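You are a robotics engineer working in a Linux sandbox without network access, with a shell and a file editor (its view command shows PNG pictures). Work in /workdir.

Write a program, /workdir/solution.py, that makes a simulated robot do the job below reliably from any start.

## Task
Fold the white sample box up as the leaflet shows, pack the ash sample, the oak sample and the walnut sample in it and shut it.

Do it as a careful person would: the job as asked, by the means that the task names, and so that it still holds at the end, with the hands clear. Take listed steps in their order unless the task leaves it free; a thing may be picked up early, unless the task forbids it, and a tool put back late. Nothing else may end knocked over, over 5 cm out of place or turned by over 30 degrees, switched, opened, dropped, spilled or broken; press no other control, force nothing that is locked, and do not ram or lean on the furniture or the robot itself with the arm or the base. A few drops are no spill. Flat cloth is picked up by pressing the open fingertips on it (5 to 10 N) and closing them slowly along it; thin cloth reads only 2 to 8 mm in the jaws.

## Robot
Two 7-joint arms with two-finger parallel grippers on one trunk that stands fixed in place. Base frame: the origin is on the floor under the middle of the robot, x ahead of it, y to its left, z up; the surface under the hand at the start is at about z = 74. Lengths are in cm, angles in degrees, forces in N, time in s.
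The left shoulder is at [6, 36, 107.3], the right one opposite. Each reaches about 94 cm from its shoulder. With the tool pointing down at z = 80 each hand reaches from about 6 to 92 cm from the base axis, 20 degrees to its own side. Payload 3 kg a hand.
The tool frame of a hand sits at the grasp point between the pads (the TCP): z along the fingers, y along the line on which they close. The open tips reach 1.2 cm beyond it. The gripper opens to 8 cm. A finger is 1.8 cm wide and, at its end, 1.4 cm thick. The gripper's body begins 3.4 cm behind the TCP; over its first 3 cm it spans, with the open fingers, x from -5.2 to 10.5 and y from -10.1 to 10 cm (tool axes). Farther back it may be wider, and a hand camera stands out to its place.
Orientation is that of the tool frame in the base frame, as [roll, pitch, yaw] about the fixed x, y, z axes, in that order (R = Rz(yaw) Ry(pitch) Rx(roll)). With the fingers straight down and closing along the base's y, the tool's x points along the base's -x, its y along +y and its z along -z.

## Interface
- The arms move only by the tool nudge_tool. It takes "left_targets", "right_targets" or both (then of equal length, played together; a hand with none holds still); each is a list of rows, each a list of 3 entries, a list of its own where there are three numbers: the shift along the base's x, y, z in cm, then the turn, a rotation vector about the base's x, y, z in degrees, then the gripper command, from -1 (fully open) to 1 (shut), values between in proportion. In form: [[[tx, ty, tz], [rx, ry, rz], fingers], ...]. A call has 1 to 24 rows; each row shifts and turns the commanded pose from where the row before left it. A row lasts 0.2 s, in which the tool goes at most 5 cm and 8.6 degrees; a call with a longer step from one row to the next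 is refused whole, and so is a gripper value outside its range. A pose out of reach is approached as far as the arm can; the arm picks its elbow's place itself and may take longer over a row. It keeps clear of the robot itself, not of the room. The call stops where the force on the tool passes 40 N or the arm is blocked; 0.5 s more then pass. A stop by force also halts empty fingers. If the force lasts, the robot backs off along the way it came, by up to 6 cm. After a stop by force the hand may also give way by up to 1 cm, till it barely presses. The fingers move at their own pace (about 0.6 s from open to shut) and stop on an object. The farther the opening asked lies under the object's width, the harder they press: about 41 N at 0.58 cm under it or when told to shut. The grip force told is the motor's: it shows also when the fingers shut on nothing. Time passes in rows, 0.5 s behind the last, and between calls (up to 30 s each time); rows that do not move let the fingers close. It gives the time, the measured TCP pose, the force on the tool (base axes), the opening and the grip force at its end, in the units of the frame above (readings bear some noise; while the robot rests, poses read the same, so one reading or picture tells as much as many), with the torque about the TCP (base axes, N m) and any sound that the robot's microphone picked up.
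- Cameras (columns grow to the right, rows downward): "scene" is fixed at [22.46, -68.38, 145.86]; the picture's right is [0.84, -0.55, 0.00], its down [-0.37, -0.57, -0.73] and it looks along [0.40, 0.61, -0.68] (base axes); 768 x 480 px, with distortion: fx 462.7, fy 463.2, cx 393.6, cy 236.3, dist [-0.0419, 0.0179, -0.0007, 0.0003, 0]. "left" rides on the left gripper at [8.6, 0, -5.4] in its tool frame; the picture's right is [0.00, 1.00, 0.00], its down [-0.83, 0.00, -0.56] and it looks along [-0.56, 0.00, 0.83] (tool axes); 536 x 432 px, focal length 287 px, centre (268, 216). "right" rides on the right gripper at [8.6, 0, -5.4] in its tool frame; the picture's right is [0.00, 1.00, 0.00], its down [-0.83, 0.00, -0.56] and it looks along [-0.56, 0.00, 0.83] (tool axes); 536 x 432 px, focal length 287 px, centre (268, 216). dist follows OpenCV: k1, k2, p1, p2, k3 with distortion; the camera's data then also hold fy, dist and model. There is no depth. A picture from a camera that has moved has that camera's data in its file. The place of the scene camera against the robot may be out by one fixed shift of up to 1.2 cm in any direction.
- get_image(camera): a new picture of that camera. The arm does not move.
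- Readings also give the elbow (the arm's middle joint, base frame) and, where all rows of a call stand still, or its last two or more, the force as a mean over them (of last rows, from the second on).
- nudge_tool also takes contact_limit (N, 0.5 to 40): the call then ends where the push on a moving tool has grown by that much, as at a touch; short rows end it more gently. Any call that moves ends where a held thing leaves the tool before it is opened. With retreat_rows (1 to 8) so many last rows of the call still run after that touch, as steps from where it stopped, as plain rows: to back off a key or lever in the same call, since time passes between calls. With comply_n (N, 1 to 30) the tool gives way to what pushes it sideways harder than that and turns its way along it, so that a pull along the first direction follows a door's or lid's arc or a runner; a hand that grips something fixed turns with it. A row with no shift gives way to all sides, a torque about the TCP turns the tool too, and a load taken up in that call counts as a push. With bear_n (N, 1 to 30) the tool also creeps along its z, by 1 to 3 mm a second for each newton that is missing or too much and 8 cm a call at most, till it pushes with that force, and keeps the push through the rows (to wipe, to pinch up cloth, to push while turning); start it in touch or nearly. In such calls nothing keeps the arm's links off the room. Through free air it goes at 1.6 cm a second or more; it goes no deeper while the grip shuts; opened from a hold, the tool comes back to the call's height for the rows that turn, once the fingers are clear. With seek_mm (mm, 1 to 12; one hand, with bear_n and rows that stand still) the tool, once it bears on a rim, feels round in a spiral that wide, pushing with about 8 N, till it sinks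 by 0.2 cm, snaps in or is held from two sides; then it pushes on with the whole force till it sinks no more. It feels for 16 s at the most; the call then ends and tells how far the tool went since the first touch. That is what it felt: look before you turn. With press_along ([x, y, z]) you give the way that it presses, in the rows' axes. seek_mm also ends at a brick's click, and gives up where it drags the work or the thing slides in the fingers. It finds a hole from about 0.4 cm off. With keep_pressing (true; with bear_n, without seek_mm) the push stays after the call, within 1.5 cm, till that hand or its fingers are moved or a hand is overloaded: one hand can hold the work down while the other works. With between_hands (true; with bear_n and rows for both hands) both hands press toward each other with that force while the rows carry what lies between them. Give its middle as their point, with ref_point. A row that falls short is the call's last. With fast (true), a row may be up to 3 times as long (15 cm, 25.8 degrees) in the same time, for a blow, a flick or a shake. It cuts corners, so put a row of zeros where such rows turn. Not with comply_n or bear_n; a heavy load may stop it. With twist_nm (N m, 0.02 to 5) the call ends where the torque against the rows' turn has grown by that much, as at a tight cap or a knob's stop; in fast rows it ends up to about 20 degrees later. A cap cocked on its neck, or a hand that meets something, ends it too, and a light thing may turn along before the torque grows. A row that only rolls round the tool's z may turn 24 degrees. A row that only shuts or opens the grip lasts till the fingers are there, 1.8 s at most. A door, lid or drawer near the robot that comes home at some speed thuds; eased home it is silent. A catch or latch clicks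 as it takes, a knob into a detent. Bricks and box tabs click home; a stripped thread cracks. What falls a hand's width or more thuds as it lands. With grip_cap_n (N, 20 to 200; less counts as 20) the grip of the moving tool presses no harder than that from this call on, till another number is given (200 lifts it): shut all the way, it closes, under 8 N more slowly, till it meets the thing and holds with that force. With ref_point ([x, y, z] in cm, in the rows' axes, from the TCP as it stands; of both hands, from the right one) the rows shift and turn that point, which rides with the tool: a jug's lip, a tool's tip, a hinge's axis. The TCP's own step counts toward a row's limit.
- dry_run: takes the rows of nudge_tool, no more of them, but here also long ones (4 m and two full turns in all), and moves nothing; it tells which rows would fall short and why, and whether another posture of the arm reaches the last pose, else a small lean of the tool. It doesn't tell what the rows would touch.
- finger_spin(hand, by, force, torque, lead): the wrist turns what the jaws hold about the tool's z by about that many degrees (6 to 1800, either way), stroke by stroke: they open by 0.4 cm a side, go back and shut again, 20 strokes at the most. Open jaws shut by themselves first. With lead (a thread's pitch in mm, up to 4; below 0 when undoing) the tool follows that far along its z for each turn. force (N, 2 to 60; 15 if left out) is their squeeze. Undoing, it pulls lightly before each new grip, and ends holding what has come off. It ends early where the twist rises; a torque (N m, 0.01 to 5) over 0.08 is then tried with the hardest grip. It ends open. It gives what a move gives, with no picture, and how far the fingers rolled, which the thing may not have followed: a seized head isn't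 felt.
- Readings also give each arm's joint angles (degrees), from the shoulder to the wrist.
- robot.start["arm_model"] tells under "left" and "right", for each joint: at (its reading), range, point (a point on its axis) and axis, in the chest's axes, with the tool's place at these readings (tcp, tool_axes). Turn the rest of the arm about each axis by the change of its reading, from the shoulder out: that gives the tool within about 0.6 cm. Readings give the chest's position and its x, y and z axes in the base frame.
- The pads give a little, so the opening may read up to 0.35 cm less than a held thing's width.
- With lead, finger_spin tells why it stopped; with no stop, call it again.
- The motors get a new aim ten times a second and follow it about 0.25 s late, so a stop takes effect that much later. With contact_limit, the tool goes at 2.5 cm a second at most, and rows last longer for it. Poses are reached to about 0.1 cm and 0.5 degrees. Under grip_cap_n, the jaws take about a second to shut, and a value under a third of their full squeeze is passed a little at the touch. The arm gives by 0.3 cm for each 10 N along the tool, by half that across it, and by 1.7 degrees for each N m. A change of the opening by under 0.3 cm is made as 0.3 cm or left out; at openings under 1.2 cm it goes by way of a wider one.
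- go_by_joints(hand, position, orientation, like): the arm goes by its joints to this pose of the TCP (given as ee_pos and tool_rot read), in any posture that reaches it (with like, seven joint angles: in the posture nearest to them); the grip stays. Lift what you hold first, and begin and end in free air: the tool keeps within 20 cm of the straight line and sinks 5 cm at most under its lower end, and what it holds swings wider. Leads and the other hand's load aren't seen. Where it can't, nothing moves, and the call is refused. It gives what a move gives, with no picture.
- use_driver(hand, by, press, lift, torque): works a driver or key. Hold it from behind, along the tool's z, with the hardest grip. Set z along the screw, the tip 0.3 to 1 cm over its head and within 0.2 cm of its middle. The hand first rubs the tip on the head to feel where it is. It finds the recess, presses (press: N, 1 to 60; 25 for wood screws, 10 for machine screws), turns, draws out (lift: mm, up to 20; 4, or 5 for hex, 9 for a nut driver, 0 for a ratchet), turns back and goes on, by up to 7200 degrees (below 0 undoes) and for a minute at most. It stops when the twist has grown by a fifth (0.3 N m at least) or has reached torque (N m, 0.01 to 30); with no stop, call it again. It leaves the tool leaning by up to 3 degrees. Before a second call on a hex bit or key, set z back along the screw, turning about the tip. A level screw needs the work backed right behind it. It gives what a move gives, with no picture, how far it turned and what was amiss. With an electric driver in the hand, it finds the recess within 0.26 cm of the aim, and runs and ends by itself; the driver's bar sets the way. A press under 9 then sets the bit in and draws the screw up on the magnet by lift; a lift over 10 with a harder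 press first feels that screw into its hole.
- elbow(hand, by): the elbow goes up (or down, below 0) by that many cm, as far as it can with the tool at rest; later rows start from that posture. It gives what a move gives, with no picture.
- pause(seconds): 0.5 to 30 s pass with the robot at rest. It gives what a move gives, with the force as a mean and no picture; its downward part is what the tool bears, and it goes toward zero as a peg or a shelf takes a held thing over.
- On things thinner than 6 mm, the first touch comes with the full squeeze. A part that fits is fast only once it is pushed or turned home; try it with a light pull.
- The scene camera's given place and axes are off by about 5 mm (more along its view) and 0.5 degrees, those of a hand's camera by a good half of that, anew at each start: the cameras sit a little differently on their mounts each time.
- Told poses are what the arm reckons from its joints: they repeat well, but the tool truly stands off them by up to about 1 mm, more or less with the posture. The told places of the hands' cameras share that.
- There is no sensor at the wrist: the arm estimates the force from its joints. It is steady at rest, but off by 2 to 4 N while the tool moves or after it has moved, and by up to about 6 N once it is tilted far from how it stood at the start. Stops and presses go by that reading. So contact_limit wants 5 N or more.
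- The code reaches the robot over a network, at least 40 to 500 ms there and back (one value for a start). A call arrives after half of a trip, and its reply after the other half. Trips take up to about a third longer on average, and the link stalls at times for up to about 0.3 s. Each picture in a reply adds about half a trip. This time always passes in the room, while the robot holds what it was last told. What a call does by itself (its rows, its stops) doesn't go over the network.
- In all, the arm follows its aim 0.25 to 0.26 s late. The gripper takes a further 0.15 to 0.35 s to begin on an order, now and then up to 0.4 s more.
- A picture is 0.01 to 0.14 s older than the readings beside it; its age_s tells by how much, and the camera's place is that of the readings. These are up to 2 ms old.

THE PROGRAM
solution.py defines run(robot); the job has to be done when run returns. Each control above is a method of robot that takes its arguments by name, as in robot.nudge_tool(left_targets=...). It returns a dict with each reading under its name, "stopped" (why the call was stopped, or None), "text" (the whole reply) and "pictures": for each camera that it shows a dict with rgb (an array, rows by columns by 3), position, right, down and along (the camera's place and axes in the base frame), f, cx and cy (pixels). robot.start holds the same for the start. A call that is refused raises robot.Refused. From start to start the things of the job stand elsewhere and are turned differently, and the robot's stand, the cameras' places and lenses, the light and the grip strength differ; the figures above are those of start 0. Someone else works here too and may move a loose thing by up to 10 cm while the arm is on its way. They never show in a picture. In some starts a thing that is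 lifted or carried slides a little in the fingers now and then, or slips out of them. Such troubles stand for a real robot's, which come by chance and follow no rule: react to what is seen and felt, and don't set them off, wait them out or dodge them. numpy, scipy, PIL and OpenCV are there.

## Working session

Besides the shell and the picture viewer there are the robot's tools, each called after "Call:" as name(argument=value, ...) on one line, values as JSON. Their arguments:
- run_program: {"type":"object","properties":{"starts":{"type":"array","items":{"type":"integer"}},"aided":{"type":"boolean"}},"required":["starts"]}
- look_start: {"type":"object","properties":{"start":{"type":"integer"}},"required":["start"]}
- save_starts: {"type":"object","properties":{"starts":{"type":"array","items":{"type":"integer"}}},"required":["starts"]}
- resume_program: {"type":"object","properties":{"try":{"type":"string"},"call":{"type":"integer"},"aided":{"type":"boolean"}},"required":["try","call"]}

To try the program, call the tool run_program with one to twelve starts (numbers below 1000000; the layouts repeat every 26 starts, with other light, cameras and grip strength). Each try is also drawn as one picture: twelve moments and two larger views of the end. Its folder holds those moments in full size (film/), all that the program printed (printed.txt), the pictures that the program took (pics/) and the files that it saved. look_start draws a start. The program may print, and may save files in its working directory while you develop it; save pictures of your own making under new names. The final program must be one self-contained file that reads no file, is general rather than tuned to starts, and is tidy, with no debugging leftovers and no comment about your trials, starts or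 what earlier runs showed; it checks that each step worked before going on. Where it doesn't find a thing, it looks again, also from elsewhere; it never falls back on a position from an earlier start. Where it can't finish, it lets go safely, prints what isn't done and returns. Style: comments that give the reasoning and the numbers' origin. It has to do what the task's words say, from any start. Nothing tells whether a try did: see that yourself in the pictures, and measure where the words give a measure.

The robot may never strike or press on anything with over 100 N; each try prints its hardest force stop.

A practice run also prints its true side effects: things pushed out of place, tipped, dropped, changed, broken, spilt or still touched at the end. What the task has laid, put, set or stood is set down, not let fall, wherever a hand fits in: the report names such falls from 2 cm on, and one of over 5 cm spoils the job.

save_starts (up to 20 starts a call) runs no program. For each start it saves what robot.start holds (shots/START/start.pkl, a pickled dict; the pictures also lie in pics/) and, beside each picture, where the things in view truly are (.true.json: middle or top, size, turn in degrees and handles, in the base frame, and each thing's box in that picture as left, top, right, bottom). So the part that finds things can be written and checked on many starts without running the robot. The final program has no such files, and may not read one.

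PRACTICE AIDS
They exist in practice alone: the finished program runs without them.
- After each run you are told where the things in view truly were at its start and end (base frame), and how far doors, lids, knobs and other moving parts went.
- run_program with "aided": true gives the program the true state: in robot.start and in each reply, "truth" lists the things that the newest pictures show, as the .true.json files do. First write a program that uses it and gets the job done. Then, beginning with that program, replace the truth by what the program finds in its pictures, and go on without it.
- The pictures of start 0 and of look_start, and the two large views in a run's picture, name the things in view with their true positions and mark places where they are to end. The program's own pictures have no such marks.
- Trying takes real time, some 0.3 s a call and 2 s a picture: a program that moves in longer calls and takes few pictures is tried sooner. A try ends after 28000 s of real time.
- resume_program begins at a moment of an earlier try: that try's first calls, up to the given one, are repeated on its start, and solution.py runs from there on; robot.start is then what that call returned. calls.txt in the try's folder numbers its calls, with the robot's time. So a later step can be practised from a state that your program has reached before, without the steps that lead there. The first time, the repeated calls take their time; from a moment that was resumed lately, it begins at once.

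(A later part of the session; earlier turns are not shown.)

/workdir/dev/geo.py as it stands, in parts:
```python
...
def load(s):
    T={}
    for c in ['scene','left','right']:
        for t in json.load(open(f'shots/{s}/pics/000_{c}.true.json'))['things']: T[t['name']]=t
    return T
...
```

Call:
resume_program(try="036_start10", call=280, aided=true)

```text
start 10: the program ran to its end; ended at 686 s after 139 calls; force stops 0; side effects: none; picture: runs/039_start10/film.png
truly, at the start (base frame, cm): white sample box middle [52.4, -2.3, 74.1], turned 164.0 degrees; ash sample middle [82.0, 19.7, 74.8], turned 18.0 degrees; white sample box inside top [52.3, -2.4, 74.3], turned 164.0 degrees; oak sample middle [59.0, 27.0, 74.8], turned -86.0 degrees; walnut sample middle [70.5, 22.2, 74.8], turned -104.0 degrees; white sample box back wall middle [49.3, -12.9, 74.1], turned to -0.0 degrees (shut 90.0, open 0.0); white sample box right back ear middle [38.2, -9.7, 74.1], turned to 0.0 degrees (shut 90.0, open 0.0); white sample box right side middle [41.2, 1.0, 74.1], turned to -0.0 degrees (shut 90.0, open 0.0); white sample box left back ear middle [60.4, -16.1, 74.1], turned to 0.0 degrees (shut 90.0, open 0.0); white sample box left side middle [63.5, -5.5, 74.1], turned to 0.0 degrees (shut 90.0, open 0.0); white sample box lid middle [46.3, -23.1, 74.1], turned to -0.0 degrees (shut 90.0, open 0.0); white sample box front wall middle [55.5, 8.4, 74.1], turned to -0.0 degrees (shut 90.0, open 0.0); white sample box right lid wing middle [36.1, -20.5, 74.1], turned to 0.0 degrees (shut 90.0, open 0.0); white sample box right front ear middle [44.4, 11.8, 74.1], turned to -0.0 degrees (shut 90.0, open 0.0); white sample box wall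 top middle [56.3, 11.1, 74.1], turned to -0.0 degrees (shut 90.0, open 0.0); white sample box left lid wing middle [56.4, -26.4, 74.1], turned to 0.0 degrees (shut 90.0, open 0.0)
truly, at the end (base frame, cm): white sample box middle [49.8, -2.4, 74.1], turned 178.0 degrees; white sample box inside top [49.8, -2.6, 74.3], turned 178.0 degrees; white sample box wall top middle [50.1, 5.9, 79.1], turned to 80.3 degrees (shut 90.0, open 0.0); white sample box front wall middle [50.1, 6.3, 76.6], turned to 89.5 degrees (shut 90.0, open 0.0); white sample box inner wall middle [50.1, 5.5, 76.8], turned to 98.8 degrees (shut 90.0, open 0.0); white sample box lid flap middle [50.1, 5.2, 76.6], turned to 88.2 degrees (shut 90.0, open 0.0); white sample box right front ear middle [43.9, 6.1, 76.6], turned to 89.6 degrees (shut 90.0, open 0.0); white sample box lid middle [49.8, -2.9, 78.8], turned to 92.0 degrees (shut 90.0, open 0.0); white sample box back wall middle [49.6, -11.1, 76.6], turned to 89.7 degrees (shut 90.0, open 0.0); white sample box right back ear middle [43.2, -10.6, 76.6], turned to 89.6 degrees (shut 90.0, open 0.0); white sample box left lid wing middle [58.5, -2.9, 76.9], turned to 90.6 degrees (shut 90.0, open 0.0); white sample box right lid wing middle [41.1, -2.4, 76.9], turned to 90.3 degrees (shut 90.0, open 0.0); white sample box left side middle [59.0, -2.7, 76.6], turned to 89.4 degrees (shut 90.0, open 0.0); white sample box right side middle [40.7, -2.2, 76.6], turned to 90.2 degrees (shut 90.0, open 0.0); leaflet middle [89.4, -16.3, 87.3], turned -109.0 degrees
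truly, parts that move: white sample box back wall turns from 90 (shut) to 0 (open) degrees: -0 at the start, -0.2 to 90.5 on the way, 89.7 at the end; white sample box right back ear turns from 90 (shut) to 0 (open) degrees: 0 at the start, 0 to 90 on the way, 89.6 at the end; white sample box right side turns from 90 (shut) to 0 (open) degrees: -0 at the start, -0 to 91.5 on the way, 90.2 at the end; white sample box left back ear turns from 90 (shut) to 0 (open) degrees: 0 at the start, 0 to 90 on the way, 89.6 at the end; white sample box left side turns from 90 (shut) to 0 (open) degrees: 0 at the start, 0 to 89.4 on the way, 89.4 at the end; white sample box lid turns from 90 (shut) to 0 (open) degrees: -0 at the start, -0.7 to 92 on the way, 92 at the end; white sample box front wall turns from 90 (shut) to 0 (open) degrees: -0 at the start, -0 to 89.5 on the way, 89.5 at the end; white sample box right lid wing turns from 90 (shut) to 0 (open) degrees: 0 at the start, 0 to 90.4 on the way, 90.3 at the end
03 0.04 0.04]
     grip l [19.28 28.24  1.67] err [-0.05 -0.03 -0.03] F [ 0.99  0.24 -0.1 ] w 3.93
     put l [ 0.07 -0.58  1.99] err [0.07 0.02 0.14] F [0.69 0.23 2.3 ] w 3.93
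[87] walnut t=605 box [49.92 -5.17] -2.6 LS=89 RS=90 LFE=90 LBE=87 RBE=86 FW=90 WT=80 IW=100 BW=34 LW? RW? FL=59
       ash [ 6.11 -0.65  1.1 ] 90 oak [-5.8  -0.59  1.1 ] 90 walnut [ 0.3  -0.51  1.1 ] 90
     swing l [-56.  55.  73. 137. -57.  32. -35.] 607.9 [-0.04 -0.04  0.03]
     swing r [-110.   83.  101.  139.  -51.   76.   29.] 614.8 [ 0.   -0.02  0.01]
     52 r [ 0.03 -6.82 12.75] err [ 0.03 -0.03  0.1 ] F [-1.91 -1.99  3.1 ] w 8.01
[98]  t=632 box [49.88 -5.03] -2.6 LS=89 RS=90 LFE=90 LBE=90 RBE=90 FW=90 WT=80 IW=99 BW=90 LID=37 LW=91 RW=90 FL=59
     24 r [ 0.05 -5.67  6.85] err [ 0.05 -0.02  0.04] F [-0.4  -2.32  6.4 ] w 8.01
[102]  t=636 box [49.85 -4.45] -2.3 LS=89 RS=90 LFE=90 LBE=90 RBE=90 FW=90 WT=80 IW=99 BW=90 LID=66 LW=91 RW=90 FL=59
     tuck l [0.04 8.48 9.08] err [ 0.04  0.07 -0.  ] F [1.2  2.45 0.3 ] w 6.03
[107]  t=641 box [49.8 -4.4] -2.0 LS? RS? LFE=90 LBE=90 RBE=90 FW=90 WT=80 IW=99 BW=88 LID=68 LW=91 RW=90 FL=99
     down l [0.03 8.7  8.  ] err [0.03 0.04 0.01] F [0.79 3.13 1.  ] w 6.0
[111]  t=643 box [49.8 -4. ] -2.0 LS? RS? LFE=90 LBE=90 RBE=90 FW=90 WT=80 IW=99 BW=90 LID=72 LW=91 RW=90 FL=107
     down l [0.03 8.83 7.26] err [ 0.03  0.09 -0.09] F [-0.52  3.38  1.1 ] w 6.03
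[115]  t=646 box [49.82 -3.57] -1.9 LS? RS=90 LFE=90 LBE=90 RBE=90 FW=90 WT=80 IW=99 BW=90 LID=73 LW=91 RW=90 FL=107
     down l [-0.01  8.79  7.08] err [-0.01  0.03 -0.02] F [-0.88  2.57 -0.1 ] w 6.03
[119]  t=648 box [49.85 -3.23] -1.8 LS=89 RS=90 LFE=90 LBE=90 RBE=90 FW=90 WT=80 IW=99 BW=90 LID=76 LW=91 RW=90 FL=108
     down l [-0.04  8.85  7.  ] err [-0.04  0.05 -0.04] F [-0.3   3.29 -2.  ] w 6.03
[123]  t=650 box [49.85 -2.95] -1.6 LS=89 RS=90 LFE=90 LBE=90 RBE=90 FW=90 WT=80 IW=99 BW=90 LID=78 LW=91 RW=90 FL=106
[126] off t=652 box [49.85 -2.83] -1.8 LS=89 RS=90 LFE=90 LBE=90 RBE=90 FW=90 WT=80 IW=99 BW=90 LID=78 LW=91 RW=90 FL=96
     0 r [-0.01 -5.04  5.41] err [-0.01  0.05  0.07] F [-1.67 -0.95  2.7 ] w 8.01
[129]  t=654 box [49.85 -2.45] -1.6 LS=89 RS=90 LFE=90 LBE=90 RBE=90 FW=90 WT=80 IW=99 BW=90 LID=91 LW=91 RW=90 FL=89
[133] eased t=672 box [49.85 -2.45] -1.6 LS=89 RS=90 LFE=90 LBE=90 RBE=90 FW=90 WT=80 IW=99 BW=90 LID=92 LW=91 RW=90 FL=88
[139] free t=685 box [49.85 -2.45] -1.6 LS=89 RS=90 LFE=90 RFE=90 LBE=90 RBE=90 FW=90 WT=80 IW=99 BW=90 LID=92 LW=91 RW=90 FL=88
```

View /workdir/runs/039_start10/film.png

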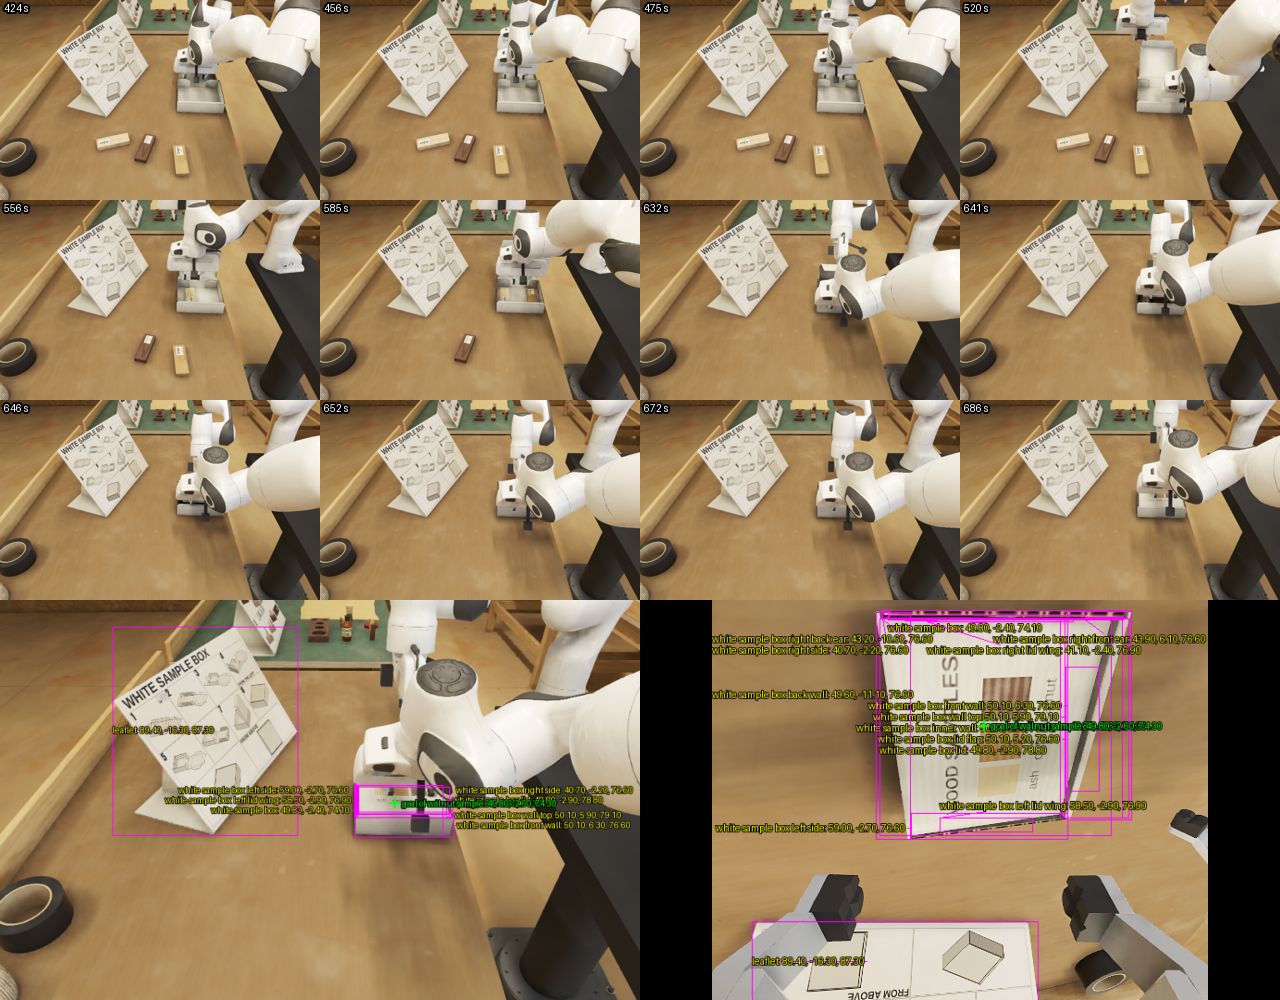

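```bash
cd /workdir && head -c 5000 runs/039_start10/printed.txt; ls runs/039_start10 runs/039_start10/pics | head -80
```

```text
[1] start t=456 box [49.8  -5.33] -2.6 LS=89 RS=89 LBE=86 RBE=85 FW=90 WT=79 LW=100 RW=90 FL=58
     over r [  0.   -30.3    4.63] err [0.   0.02 0.06] F [-0.86 -3.04  1.4 ] w 0.0
[5] held t=472 box [49.8  -5.33] -2.6 LS=89 RS=89 LBE=86 RBE=85 FW=90 WT=79 LW=100 RW=90 FL=102
[9] rest t=475 box [49.8  -5.35] -2.7 LS=89 RS=89 LBE=86 RBE=85 FW=90 WT=79 LW=100 RW=90 FL=59
     swing l [-42.  39.  72. 144. -56.  24. -18.] 478.9 [0.   0.04 0.01]
     pinch l [-9.12  4.34  3.71] err [ 0.03 -0.03  0.07] F [0.06 0.8  1.8 ] w 0.27
     swing r [-74.  44.  72. 131. -54.  48. -52.] 485.6 [-0.   -0.01 -0.04]
     wing r [  8.6  -26.05   3.62] err [ 0.05 -0.16  0.07] F [ 1.52 -4.63  2.8 ] w 0.27
     up r [ 8.53 -6.19 17.8 ] err [-0.02 -0.19  0.07] F [ 0.66 -3.27  2.3 ] w 0.27
[23] lid t=503 box [49.85 -5.12] -2.4 TILT 1 LS=89 RS=91 LBE=89 RBE=89 FW=90 WT=79 BW=82 LID=6 LW=91 RW=90 FL=59
[29] free t=520 box [49.9  -5.17] -2.6 LS=89 RS=90 LFE=90 LBE=87 RBE=86 FW=90 WT=80 IW=100 BW=34 LW=91 RW=90 FL=59
     swing l [   5.   56.    7.   64.   -7.   60. -150.] 528.3 [0.03 0.03 0.02]
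     grip l [30.88 26.3   1.7 ] err [-0.07  0.01  0.  ] F [-1.63  0.73  1.3 ] w 3.9
   ! 38 stopped in row 4 (left hand): the held thing left the tool; the commanded pose is now the measured one
[40] ash t=535 box [49.92 -5.16] -2.7 LS=89 RS? LFE=90 LBE=87 RBE=86 FW=90 WT? IW? BW=34 LW=91 RW=90 FL=59
       ash [30.98 26.34  0.8 ] 20 oak [ 7.56 32.55  0.8 ] 97 walnut [19.27 28.29  0.8 ] 79
     grip l [30.93 26.36  1.75] err [-0.05  0.02  0.05] F [ 0.59  0.23 -0.3 ] w 3.9
     put l [ 3.62 -0.52  2.02] err [-0.08  0.08  0.17] F [ 0.47  0.62 -0.1 ] w 3.9
[53] ash t=556 box [49.92 -5.17] -2.6 LS=89 RS=90 LFE=90 LBE=87 RBE=86 FW=90 WT=80 IW=100 BW=34 LW=91 RW? FL=59
       ash [ 3.6  -0.56  1.1 ] 91 oak [ 7.62 32.55  0.8 ] 97 walnut [19.33 28.27  0.8 ] 79
     swing l [-61.  45.  66. 126. -58.  50. -43.] 559.7 [0.02 0.01 0.05]
     grip l [ 7.63 32.47  1.69] err [ 0.   -0.08 -0.01] F [-0.37  1.49  0.4 ] w 3.93
     put l [-3.66 -0.6   1.97] err [0.04 0.   0.12] F [0.58 0.43 2.5 ] w 3.93
[66] oak t=578 box [49.92 -5.17] -2.6 LS=89 RS=90 LFE=90 LBE=87 RBE=86 FW=90 WT=80 IW=100 BW=34 LW? RW=90 FL=59
       ash [ 3.6  -0.56  1.1 ] 91 oak [-3.6  -0.59  1.1 ] 91 walnut [19.33 28.27  0.8 ] 79
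[74] spread t=585 box [49.92 -5.17] -2.6 LS=89 RS=90 LFE=90 LBE=87 RBE=86 FW=90 WT=80 IW=100 BW=34 LW? RW? FL=59
       ash [ 6.11 -0.65  1.1 ] 90 oak [-5.7  -0.58  1.1 ] 90 walnut [19.33 28.27  0.8 ] 79
     swing l [-34.  49.  50. 101. -46.  53. -69.] 587.3 [0.03 0.04 0.04]
     grip l [19.28 28.24  1.67] err [-0.05 -0.03 -0.03] F [ 0.99  0.24 -0.1 ] w 3.93
     put l [ 0.07 -0.58  1.99] err [0.07 0.02 0.14] F [0.69 0.23 2.3 ] w 3.93
[87] walnut t=605 box [49.92 -5.17] -2.6 LS=89 RS=90 LFE=90 LBE=87 RBE=86 FW=90 WT=80 IW=100 BW=34 LW? RW? FL=59
       ash [ 6.11 -0.65  1.1 ] 90 oak [-5.8  -0.59  1.1 ] 90 walnut [ 0.3  -0.51  1.1 ] 90
     swing l [-56.  55.  73. 137. -57.  32. -35.] 607.9 [-0.04 -0.04  0.03]
     swing r [-110.   83.  101.  139.  -51.   76.   29.] 614.8 [ 0.   -0.02  0.01]
     52 r [ 0.03 -6.82 12.75] err [ 0.03 -0.03  0.1 ] F [-1.91 -1.99  3.1 ] w 8.01
[98]  t=632 box [49.88 -5.03] -2.6 LS=89 RS=90 LFE=90 LBE=90 RBE=90 FW=90 WT=80 IW=99 BW=90 LID=37 LW=91 RW=90 FL=59
     24 r [ 0.05 -5.67  6.85] err [ 0.05 -0.02  0.04] F [-0.4  -2.32  6.4 ] w 8.01
[102]  t=636 box [49.85 -4.45] -2.3 LS=89 RS=90 LFE=90 LBE=90 RBE=90 FW=90 WT=80 IW=99 BW=90 LID=66 LW=91 RW=90 FL=59
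     tuck l [0.04 8.48 9.08] err [ 0.04  0.07 -0.  ] F [1.2  2.45 0.3 ] w 6.03
[107]  t=641 box [49.8 -4.4] -2.0 LS? RS? LFE=90 LBE=90 RBE=90 FW=90 WT=80 IW=99 BW=88 LID=68 LW=91 RW=90 FL=99
     down l [0.03 8.7  8.  ] err [0.03 0.04 0.01] F [0.79 3.13 1.  ] w 6.0
[111]  t=643 box [49.8 -4. ] -2.0 LS? RS? LFE=90 LBE=90 RBE=90 FW=90 WT=80 IW=99 BW=90 LID=72 LW=91 RW=90 FL=107
     down l [0.03 8.83 7.26] err [ 0.03  0.09 -0.09] F [-0.52  3.38  1.1 ] w 6.03
[115]  t=646 box [49.82 -3.57] -1.9 LS? RS=90 LFE=90 LBE=90 RBE=90 FW=90 WT=80 IW=99 BW=90 LID=73 LW=91 RW=90 FL=107
     down l [-0.01  8.79  7.08] err [-0.01  0.03 -0.02] F [-0.88  2.57 -0.1 ] w 6.03
[119]  t=648 box [49.85 -3.23] -1.8 LS=89 RS=90 LFE=90 LBE=90 RBE=90 FW=90 WT=80 IW=99 BW=90 LID=76 LW=91 RW=90 FL=108
     down l [-0.04  8.85  7.  ] err [-0.04  0.05 -0.04] F [-0.3   3.29 -2.  ] w 6.03
[123]  t=650 box [49.85 -2.95] -1.6 LS=89 RS=90 LFE=90 LBE=90 RBE=90 FW=90 WT=80 IW=99 BW=90 LID=78 LW=91 RW=90 FL=106
[126] off t=652 box [49.85 -2.83] -1.8 LS=89 RS=90 LFE=90 LBE=90 RBE=90 FW=90 WT=80 IW=99 BW=90 LID=78 LW=91 RW=90 FL=96
     0 r [-0.01 -5.04  5.41] err [-0.01  0.05  0.07] F [-1.67 -0.95  2.7 ] w 8.01
[129]  t=654 box [49.85 -2.45] -1.6 LS=89 RS=90 LFE=90 LBE=90 RBE=90 FW=90 WT=80 IW=99 BW=90 LID=91 LW=91 RW=90 FL=89
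[133] eased t=672 box [49.85 -2.45] -1.6 LS=89 RS=90 LFE=90 LBE=90 RBE=90 FW=90 WT=80 IW=99 BW=90 LID=92 LW=91 RW=90 FL=88
[139] free t=685 box [49.85 -2.45] -1.6 LS=89 RS=90 LFE=90 RFE=90 LBE=90 RBE=90 FW# NOTES (dev only)
runs/039_start10:
calls.txt
film
film.png
log.pkl
pics
printed.txt
solution.py

runs/039_start10/pics:
332_scene.json
332_scene.png
335_scene.json
335_scene.png
336_right.json
336_right.png
339_scene.json
339_scene.png
340_right.json
340_right.png
354_scene.json
354_scene.png
355_right.json
355_right.png
360_scene.json
360_scene.png
361_right.json
361_right.png
371_scene.json
371_scene.png
372_left.json
372_left.png
384_scene.json
384_scene.png
385_left.json
385_left.png
397_scene.json
397_scene.png
398_left.json
398_left.png
405_scene.json
405_scene.png
406_left.json
406_left.png
418_scene.json
418_scene.png
419_left.json
419_left.png
429_scene.json
429_scene.png
430_left.json
430_left.png
433_scene.json
433_scene.png
434_left.json
434_left.png
438_scene.json
438_scene.png
439_left.json
439_left.png
442_scene.json
442_scene.png
443_left.json
443_left.png
446_scene.json
446_scene.png
447_left.json
447_left.png
450_scene.json
450_scene.png
451_left.json
451_left.png
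454_scene.json
454_scene.png
455_left.json
455_left.png
457_scene.json
457_scene.png
458_left.json
458_left.png
```

```bash
cd /workdir
ls -la --time-style=full-iso runs/039_start10 | head -12; ls -la --time-style=full-iso solution.py runs/038_start10/printed.txt; cat dev/mont.py; cat dev/logw.py; cat runs/039_start10/pics/458_left.json; head -c 600 runs/039_start10/calls.txt; wc -l runs/039_start10/calls.txt; du -sh runs
```

```text
total 2184
drwxr-xr-x  4 agent agent    4096 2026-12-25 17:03:49.868678115 +0000 .
drwxr-xr-x 39 agent agent    4096 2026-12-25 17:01:20.264671805 +0000 ..
-rw-r--r--  1 agent agent    9295 1970-01-01 00:00:00.000000000 +0000 calls.txt
drwxr-xr-x  2 agent agent    4096 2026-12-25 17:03:49.852678114 +0000 film
-rw-r--r--  1 agent agent 1515033 1970-01-01 00:00:00.000000000 +0000 film.png
-rw-r--r--  1 agent agent  658280 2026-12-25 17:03:40.024677700 +0000 log.pkl
drwxr-xr-x  2 agent agent    4096 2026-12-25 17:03:40.009626587 +0000 pics
-rw-r--r--  1 agent agent    5047 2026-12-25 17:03:40.020677699 +0000 printed.txt
-rw-r--r--  1 agent agent   21641 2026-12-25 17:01:20.268671805 +0000 solution.py
-rw-r--r-- 1 agent agent  3129 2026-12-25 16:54:28.400654433 +0000 runs/038_start10/printed.txt
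-rw-r--r-- 1 agent agent 21641 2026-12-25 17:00:21.308189465 +0000 solution.py
import cv2,glob,sys,numpy as np,os
# usage: mont.py run cam cols scale [crop l t r b] [sel i,j,..]
run=sorted(glob.glob('runs/*'))[-1] if sys.argv[1]=='-' else glob.glob('runs/'+sys.argv[1]+'*')[0]
cam,cols,sc=sys.argv[2],int(sys.argv[3]),float(sys.argv[4])
a=sys.argv[5:]
f=sorted(glob.glob(f'{run}/pics/*{cam}.png' if cam!='all' else f'{run}/pics/*.png'))
crop=None
if 'crop' in a: i=a.index('crop'); crop=list(map(int,a[i+1:i+5]))
if 'sel' in a:
    q=a[a.index('sel')+1]
    f=f[slice(*[int(x) if x else None for x in q.split(':')])] if ':' in q else [f[int(i)] for i in q.split(',')]
ims=[]
for x in f:
    im=cv2.imread(x)
    if crop: im=im[crop[1]:crop[3],crop[0]:crop[2]]
    im=cv2.resize(im,None,fx=sc,fy=sc,interpolation=cv2.INTER_CUBIC if sc>1 else cv2.INTER_AREA)
    cv2.putText(im,os.path.basename(x)[:-4],(3,14),0,.5,(0,0,255),1); ims.append(im)
H=max(i.shape[0] for i in ims);W=max(i.shape[1] for i in ims)
ims=[cv2.copyMakeBorder(i,0,H-i.shape[0],0,W-i.shape[1],0) for i in ims]
while len(ims)%cols: ims.append(ims[0]*0)
cv2.imwrite('v/a.png',np.vstack([np.hstack(ims[i:i+cols]) for i in range(0,len(ims),cols)]))
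print(run,len(f))

class Logged:
    """dev only: records every call to log.pkl"""
    def __init__(s,r): s._r=r; s.start=r.start; s.Refused=r.Refused; s.L=[]; s.tag=''
    def __getattr__(s,n):
        f=getattr(s._r,n)
        def g(**k):
            r=f(**k)
            s.L.append(dict(call=n,tag=s.tag,kw=k,r={a:b for a,b in r.items() if a!='pictures'}))
            return r
        return g
    def save(s): pickle.dump(s.L,open('log.pkl','wb'))
_run=run
def run(robot):
    r=Logged(robot)
    try: _run(r)
    finally: r.save()
{"position": [50.31, 19.8, 83.31], "right": [0.9995, -0.0314, 0.0029], "down": [-0.0187, -0.5155, 0.8568], "along": [-0.0254, -0.8564, -0.5158], "f": 287.3, "cx": 268.0, "cy": 216.0, "age_s": 0.031}1 0.1 s get_image
2 4.5 s nudge_tool
3 5.4 s nudge_tool
4 7.5 s nudge_tool
5 8.3 s nudge_tool
6 11.8 s nudge_tool
7 12.6 s nudge_tool
8 14.2 s nudge_tool
9 16.6 s nudge_tool
10 16.7 s get_image
11 21.4 s nudge_tool
12 22.6 s nudge_tool
13 24.6 s nudge_tool
14 25.3 s nudge_tool
15 28.8 s nudge_tool
16 29.6 s nudge_tool
17 30.8 s nudge_tool
18 30.9 s get_image
19 32.5 s nudge_tool
20 33.3 s nudge_tool
21 35.4 s nudge_tool
22 36.1 s nudge_tool
23 38.3 s nudge_tool
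24 39.1 s nudge_tool
25 40.0 s nudge_tool
26 40.1 s get_image
27 41.1 s nudge_tool
28 43.1 s nudge_tool
29 43.9 s nudge_tool
30 44.7 s419 runs/039_start10/calls.txt
398M	runs
```

```bash
cd /workdir && python3 - <<'E'
import cv2,glob,numpy as np
ims=[]
for s in range(26):
    f=sorted(glob.glob(f'shots/{s}/pics/*scene.png'))[0]
    im=cv2.resize(cv2.imread(f),(384,240),interpolation=cv2.INTER_AREA); cv2.putText(im,str(s),(5,20),0,0.7,(0,255,255),2); ims.append(im)
while len(ims)%5: ims.append(ims[0]*0)
cv2.imwrite('v/a.png',np.vstack([np.hstack(ims[i:i+5]) for i in range(0,len(ims),5)]))
E
```

```text
(no output)
```

View /workdir/v/a.png

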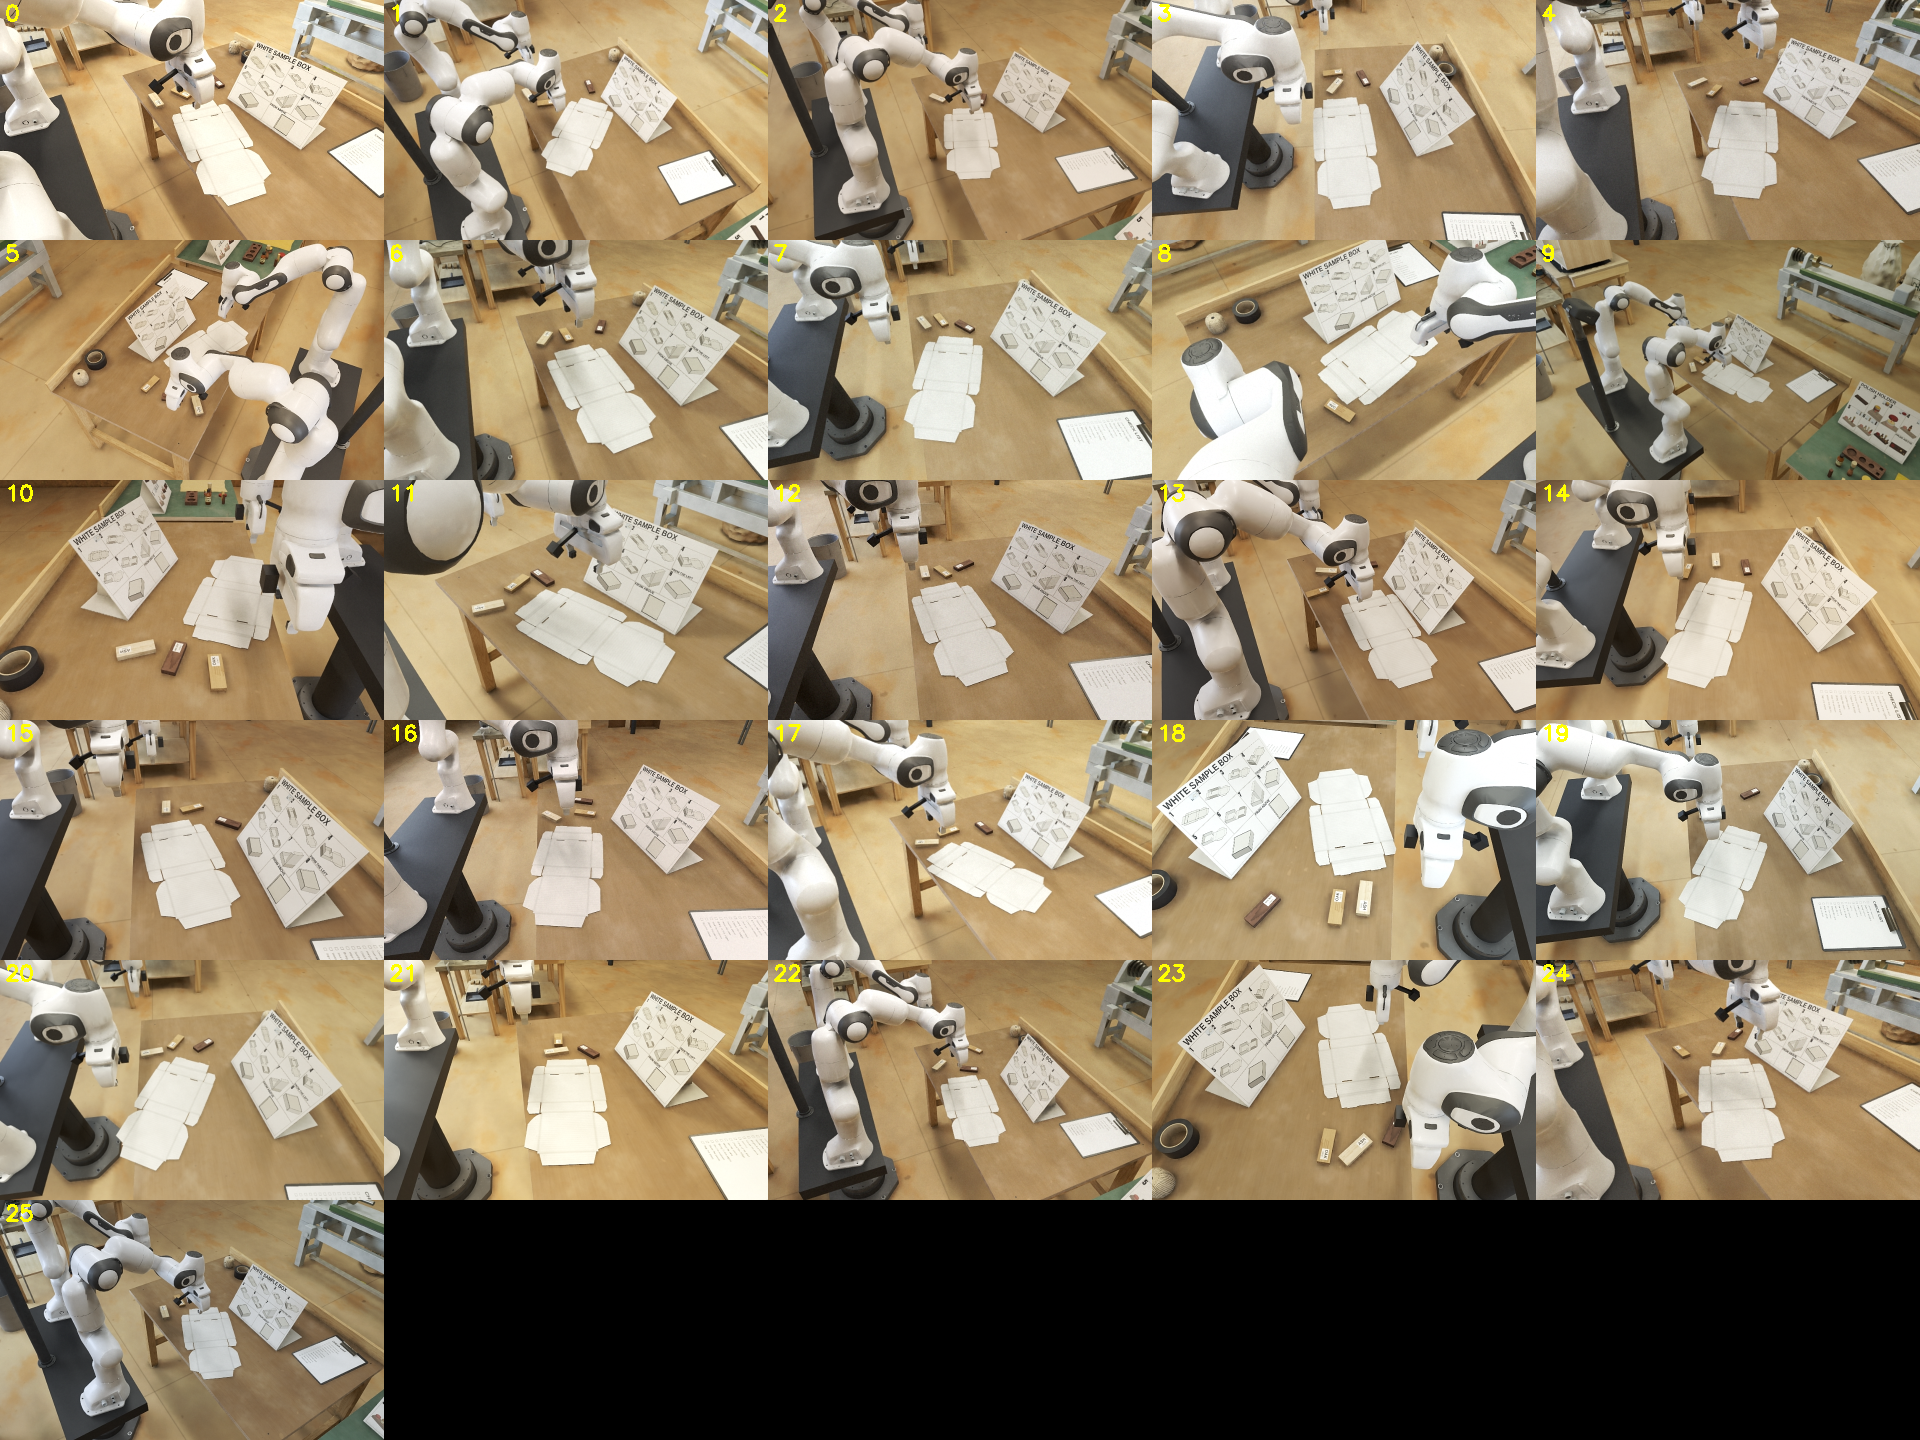

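```bash
cd /workdir && python3 - <<'E'
import cv2,glob,numpy as np
ims=[]
for s in (0,9,18,21,13,17):
  for c in ('left','right'):
    f=sorted(glob.glob(f'shots/{s}/pics/*{c}.png'))[0]
    im=cv2.resize(cv2.imread(f),None,fx=.85,fy=.85,interpolation=cv2.INTER_AREA); cv2.putText(im,str(s),(5,20),0,0.7,(0,255,255),2); ims.append(im)
cv2.imwrite('v/a.png',np.vstack([np.hstack(ims[i:i+4]) for i in range(0,len(ims),4)]))
E
python3 - <<'E'
import json,glob,pickle
for s in range(26):
    st=pickle.load(open(f'/workdir/shots/{s}/start.pkl','rb'))
    T={}
    for f in glob.glob(f'/workdir/shots/{s}/pics/*.true.json'):
        for t in json.load(open(f))['things']: T[t['name']]=t
    b=T['white sample box']
    lf=T.get('leaflet',{})
    print(s,'box',b['centre'][:2],round((b['yaw'])%360-180),'| ',' '.join('%s(%.0f,%.0f,%.0f)'%(n[0],*T[n+' sample']['centre'][:2],T[n+' sample']['yaw']%180) for n in ('ash','oak','walnut') if n+' sample' in T),'| leaf',[round(v) for v in lf.get('centre',[])[:2]],lf.get('yaw'),'| L',[round(v) for v in st['left_ee_pos']],'R',[round(v) for v in st['right_ee_pos']])
print([ (n,t.get('size')) for n,t in T.items() if 'box' not in n])
E
```

```text
0 box [65.9, -13.1] -14 |  a(55,17,87) o(68,16,110) w(89,15,86) | leaf [] None | L [56, 25, 100] R [50, -21, 104]
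1 box [66.2, -1.2] -47 |  a(46,34,96) o(54,22,163) w(83,24,80) | leaf [] None | L [48, 32, 102] R [48, -8, 106]
2 box [61.4, -13.2] -18 |  a(54,20,124) o(70,25,107) w(78,9,56) | leaf [] None | L [47, 28, 104] R [57, -23, 99]
3 box [62.6, -19.1] 1 |  a(60,8,53) o(59,18,5) w(76,13,106) | leaf [] None | L [57, 28, 98] R [48, -26, 106]
4 box [62.4, -9.8] -30 |  a(54,34,20) o(60,22,41) w(81,24,8) | leaf [96, -8] -79.0 | L [55, 32, 107] R [64, -10, 108]
5 box [67.9, -18.3] -24 |  a(53,13,130) o(81,13,79) w(67,14,23) | leaf [] None | L [54, 25, 101] R [57, -32, 101]
6 box [62.7, -19.0] 0 |  a(53,11,50) o(63,10,90) w(83,11,53) | leaf [] None | L [57, 18, 99] R [54, -26, 107]
7 box [69.6, -23.3] -20 |  a(62,9,109) o(71,9,107) w(82,1,125) | leaf [] None | L [62, 21, 103] R [49, -27, 102]
8 box [71.3, -13.1] 9 |  a(67,25,87) o(59,8,23) w(84,17,26) | leaf [] None | L [59, 33, 101] R [53, -24, 101]
9 box [68.7, -14.1] 10 |  a(55,11,63) o(64,14,94) w(78,18,133) | leaf [] None | L [62, 32, 97] R [51, -24, 103]
10 box [52.4, -2.3] -16 |  a(82,20,18) o(59,27,94) w(70,22,76) | leaf [] None | L [48, 34, 103] R [48, -7, 99]
11 box [64.1, -5.2] 13 |  a(46,20,158) o(62,25,15) w(72,22,89) | leaf [] None | L [57, 31, 102] R [59, -15, 106]
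12 box [70.9, -8.8] 8 |  a(63,22,91) o(72,20,115) w(84,24,27) | leaf [] None | L [45, 29, 99] R [58, -16, 104]
13 box [68.7, -22.4] -5 |  a(60,20,152) o(50,5,2) w(82,16,167) | leaf [] None | L [54, 21, 101] R [53, -27, 100]
14 box [61.2, -22.4] -20 |  a(63,11,91) o(48,3,76) w(78,4,92) | leaf [] None | L [50, 15, 101] R [52, -30, 107]
15 box [67.1, -4.6] 7 |  a(64,26,85) o(76,24,16) w(90,9,140) | leaf [] None | L [60, 33, 98] R [50, -14, 108]
16 box [62.7, -13.7] -12 |  a(56,15,132) o(74,15,157) w(75,29,157) | leaf [] None | L [62, 32, 104] R [61, -22, 103]
17 box [66.1, -19.1] 21 |  a(57,6,153) o(70,10,0) w(87,4,91) | leaf [] None | L [54, 22, 106] R [47, -28, 106]
18 box [70.2, -5.5] 17 |  a(63,22,89) o(70,26,90) w(92,29,61) | leaf [] None | L [50, 25, 103] R [51, -10, 108]
19 box [67.7, -22.8] -29 |  a(61,6,178) o(64,30,38) w(85,20,24) | leaf [] None | L [55, 18, 105] R [59, -31, 105]
20 box [65.9, -14.5] -28 |  a(56,10,7) o(68,16,54) w(82,12,33) | leaf [] None | L [52, 30, 98] R [48, -24, 100]
21 box [65.9, -15.5] -11 |  a(66,10,2) o(69,21,81) w(81,7,118) | leaf [] None | L [50, 23, 101] R [53, -18, 106]
22 box [68.2, -22.3] -11 |  a(63,12,37) o(91,20,119) w(79,1,148) | leaf [] None | L [60, 25, 100] R [60, -24, 104]
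23 box [68.0, -24.0] 14 |  a(66,11,49) o(75,11,86) w(54,3,69) | leaf [] None | L [52, 15, 99] R [61, -27, 97]
24 box [61.1, -23.8] -27 |  a(70,3,43) o(53,11,95) w(85,12,30) | leaf [] None | L [50, 13, 106] R [60, -33, 102]
25 box [65.9, -24.8] -26 |  a(52,1,73) o(65,6,80) w(80,0,47) | leaf [] None | L [50, 16, 101] R [54, -30, 100]
[('ash sample', [11.0, 4.0, 1.7]), ('oak sample', [11.0, 4.0, 1.7]), ('walnut sample', [11.0, 4.0, 1.7])]
```

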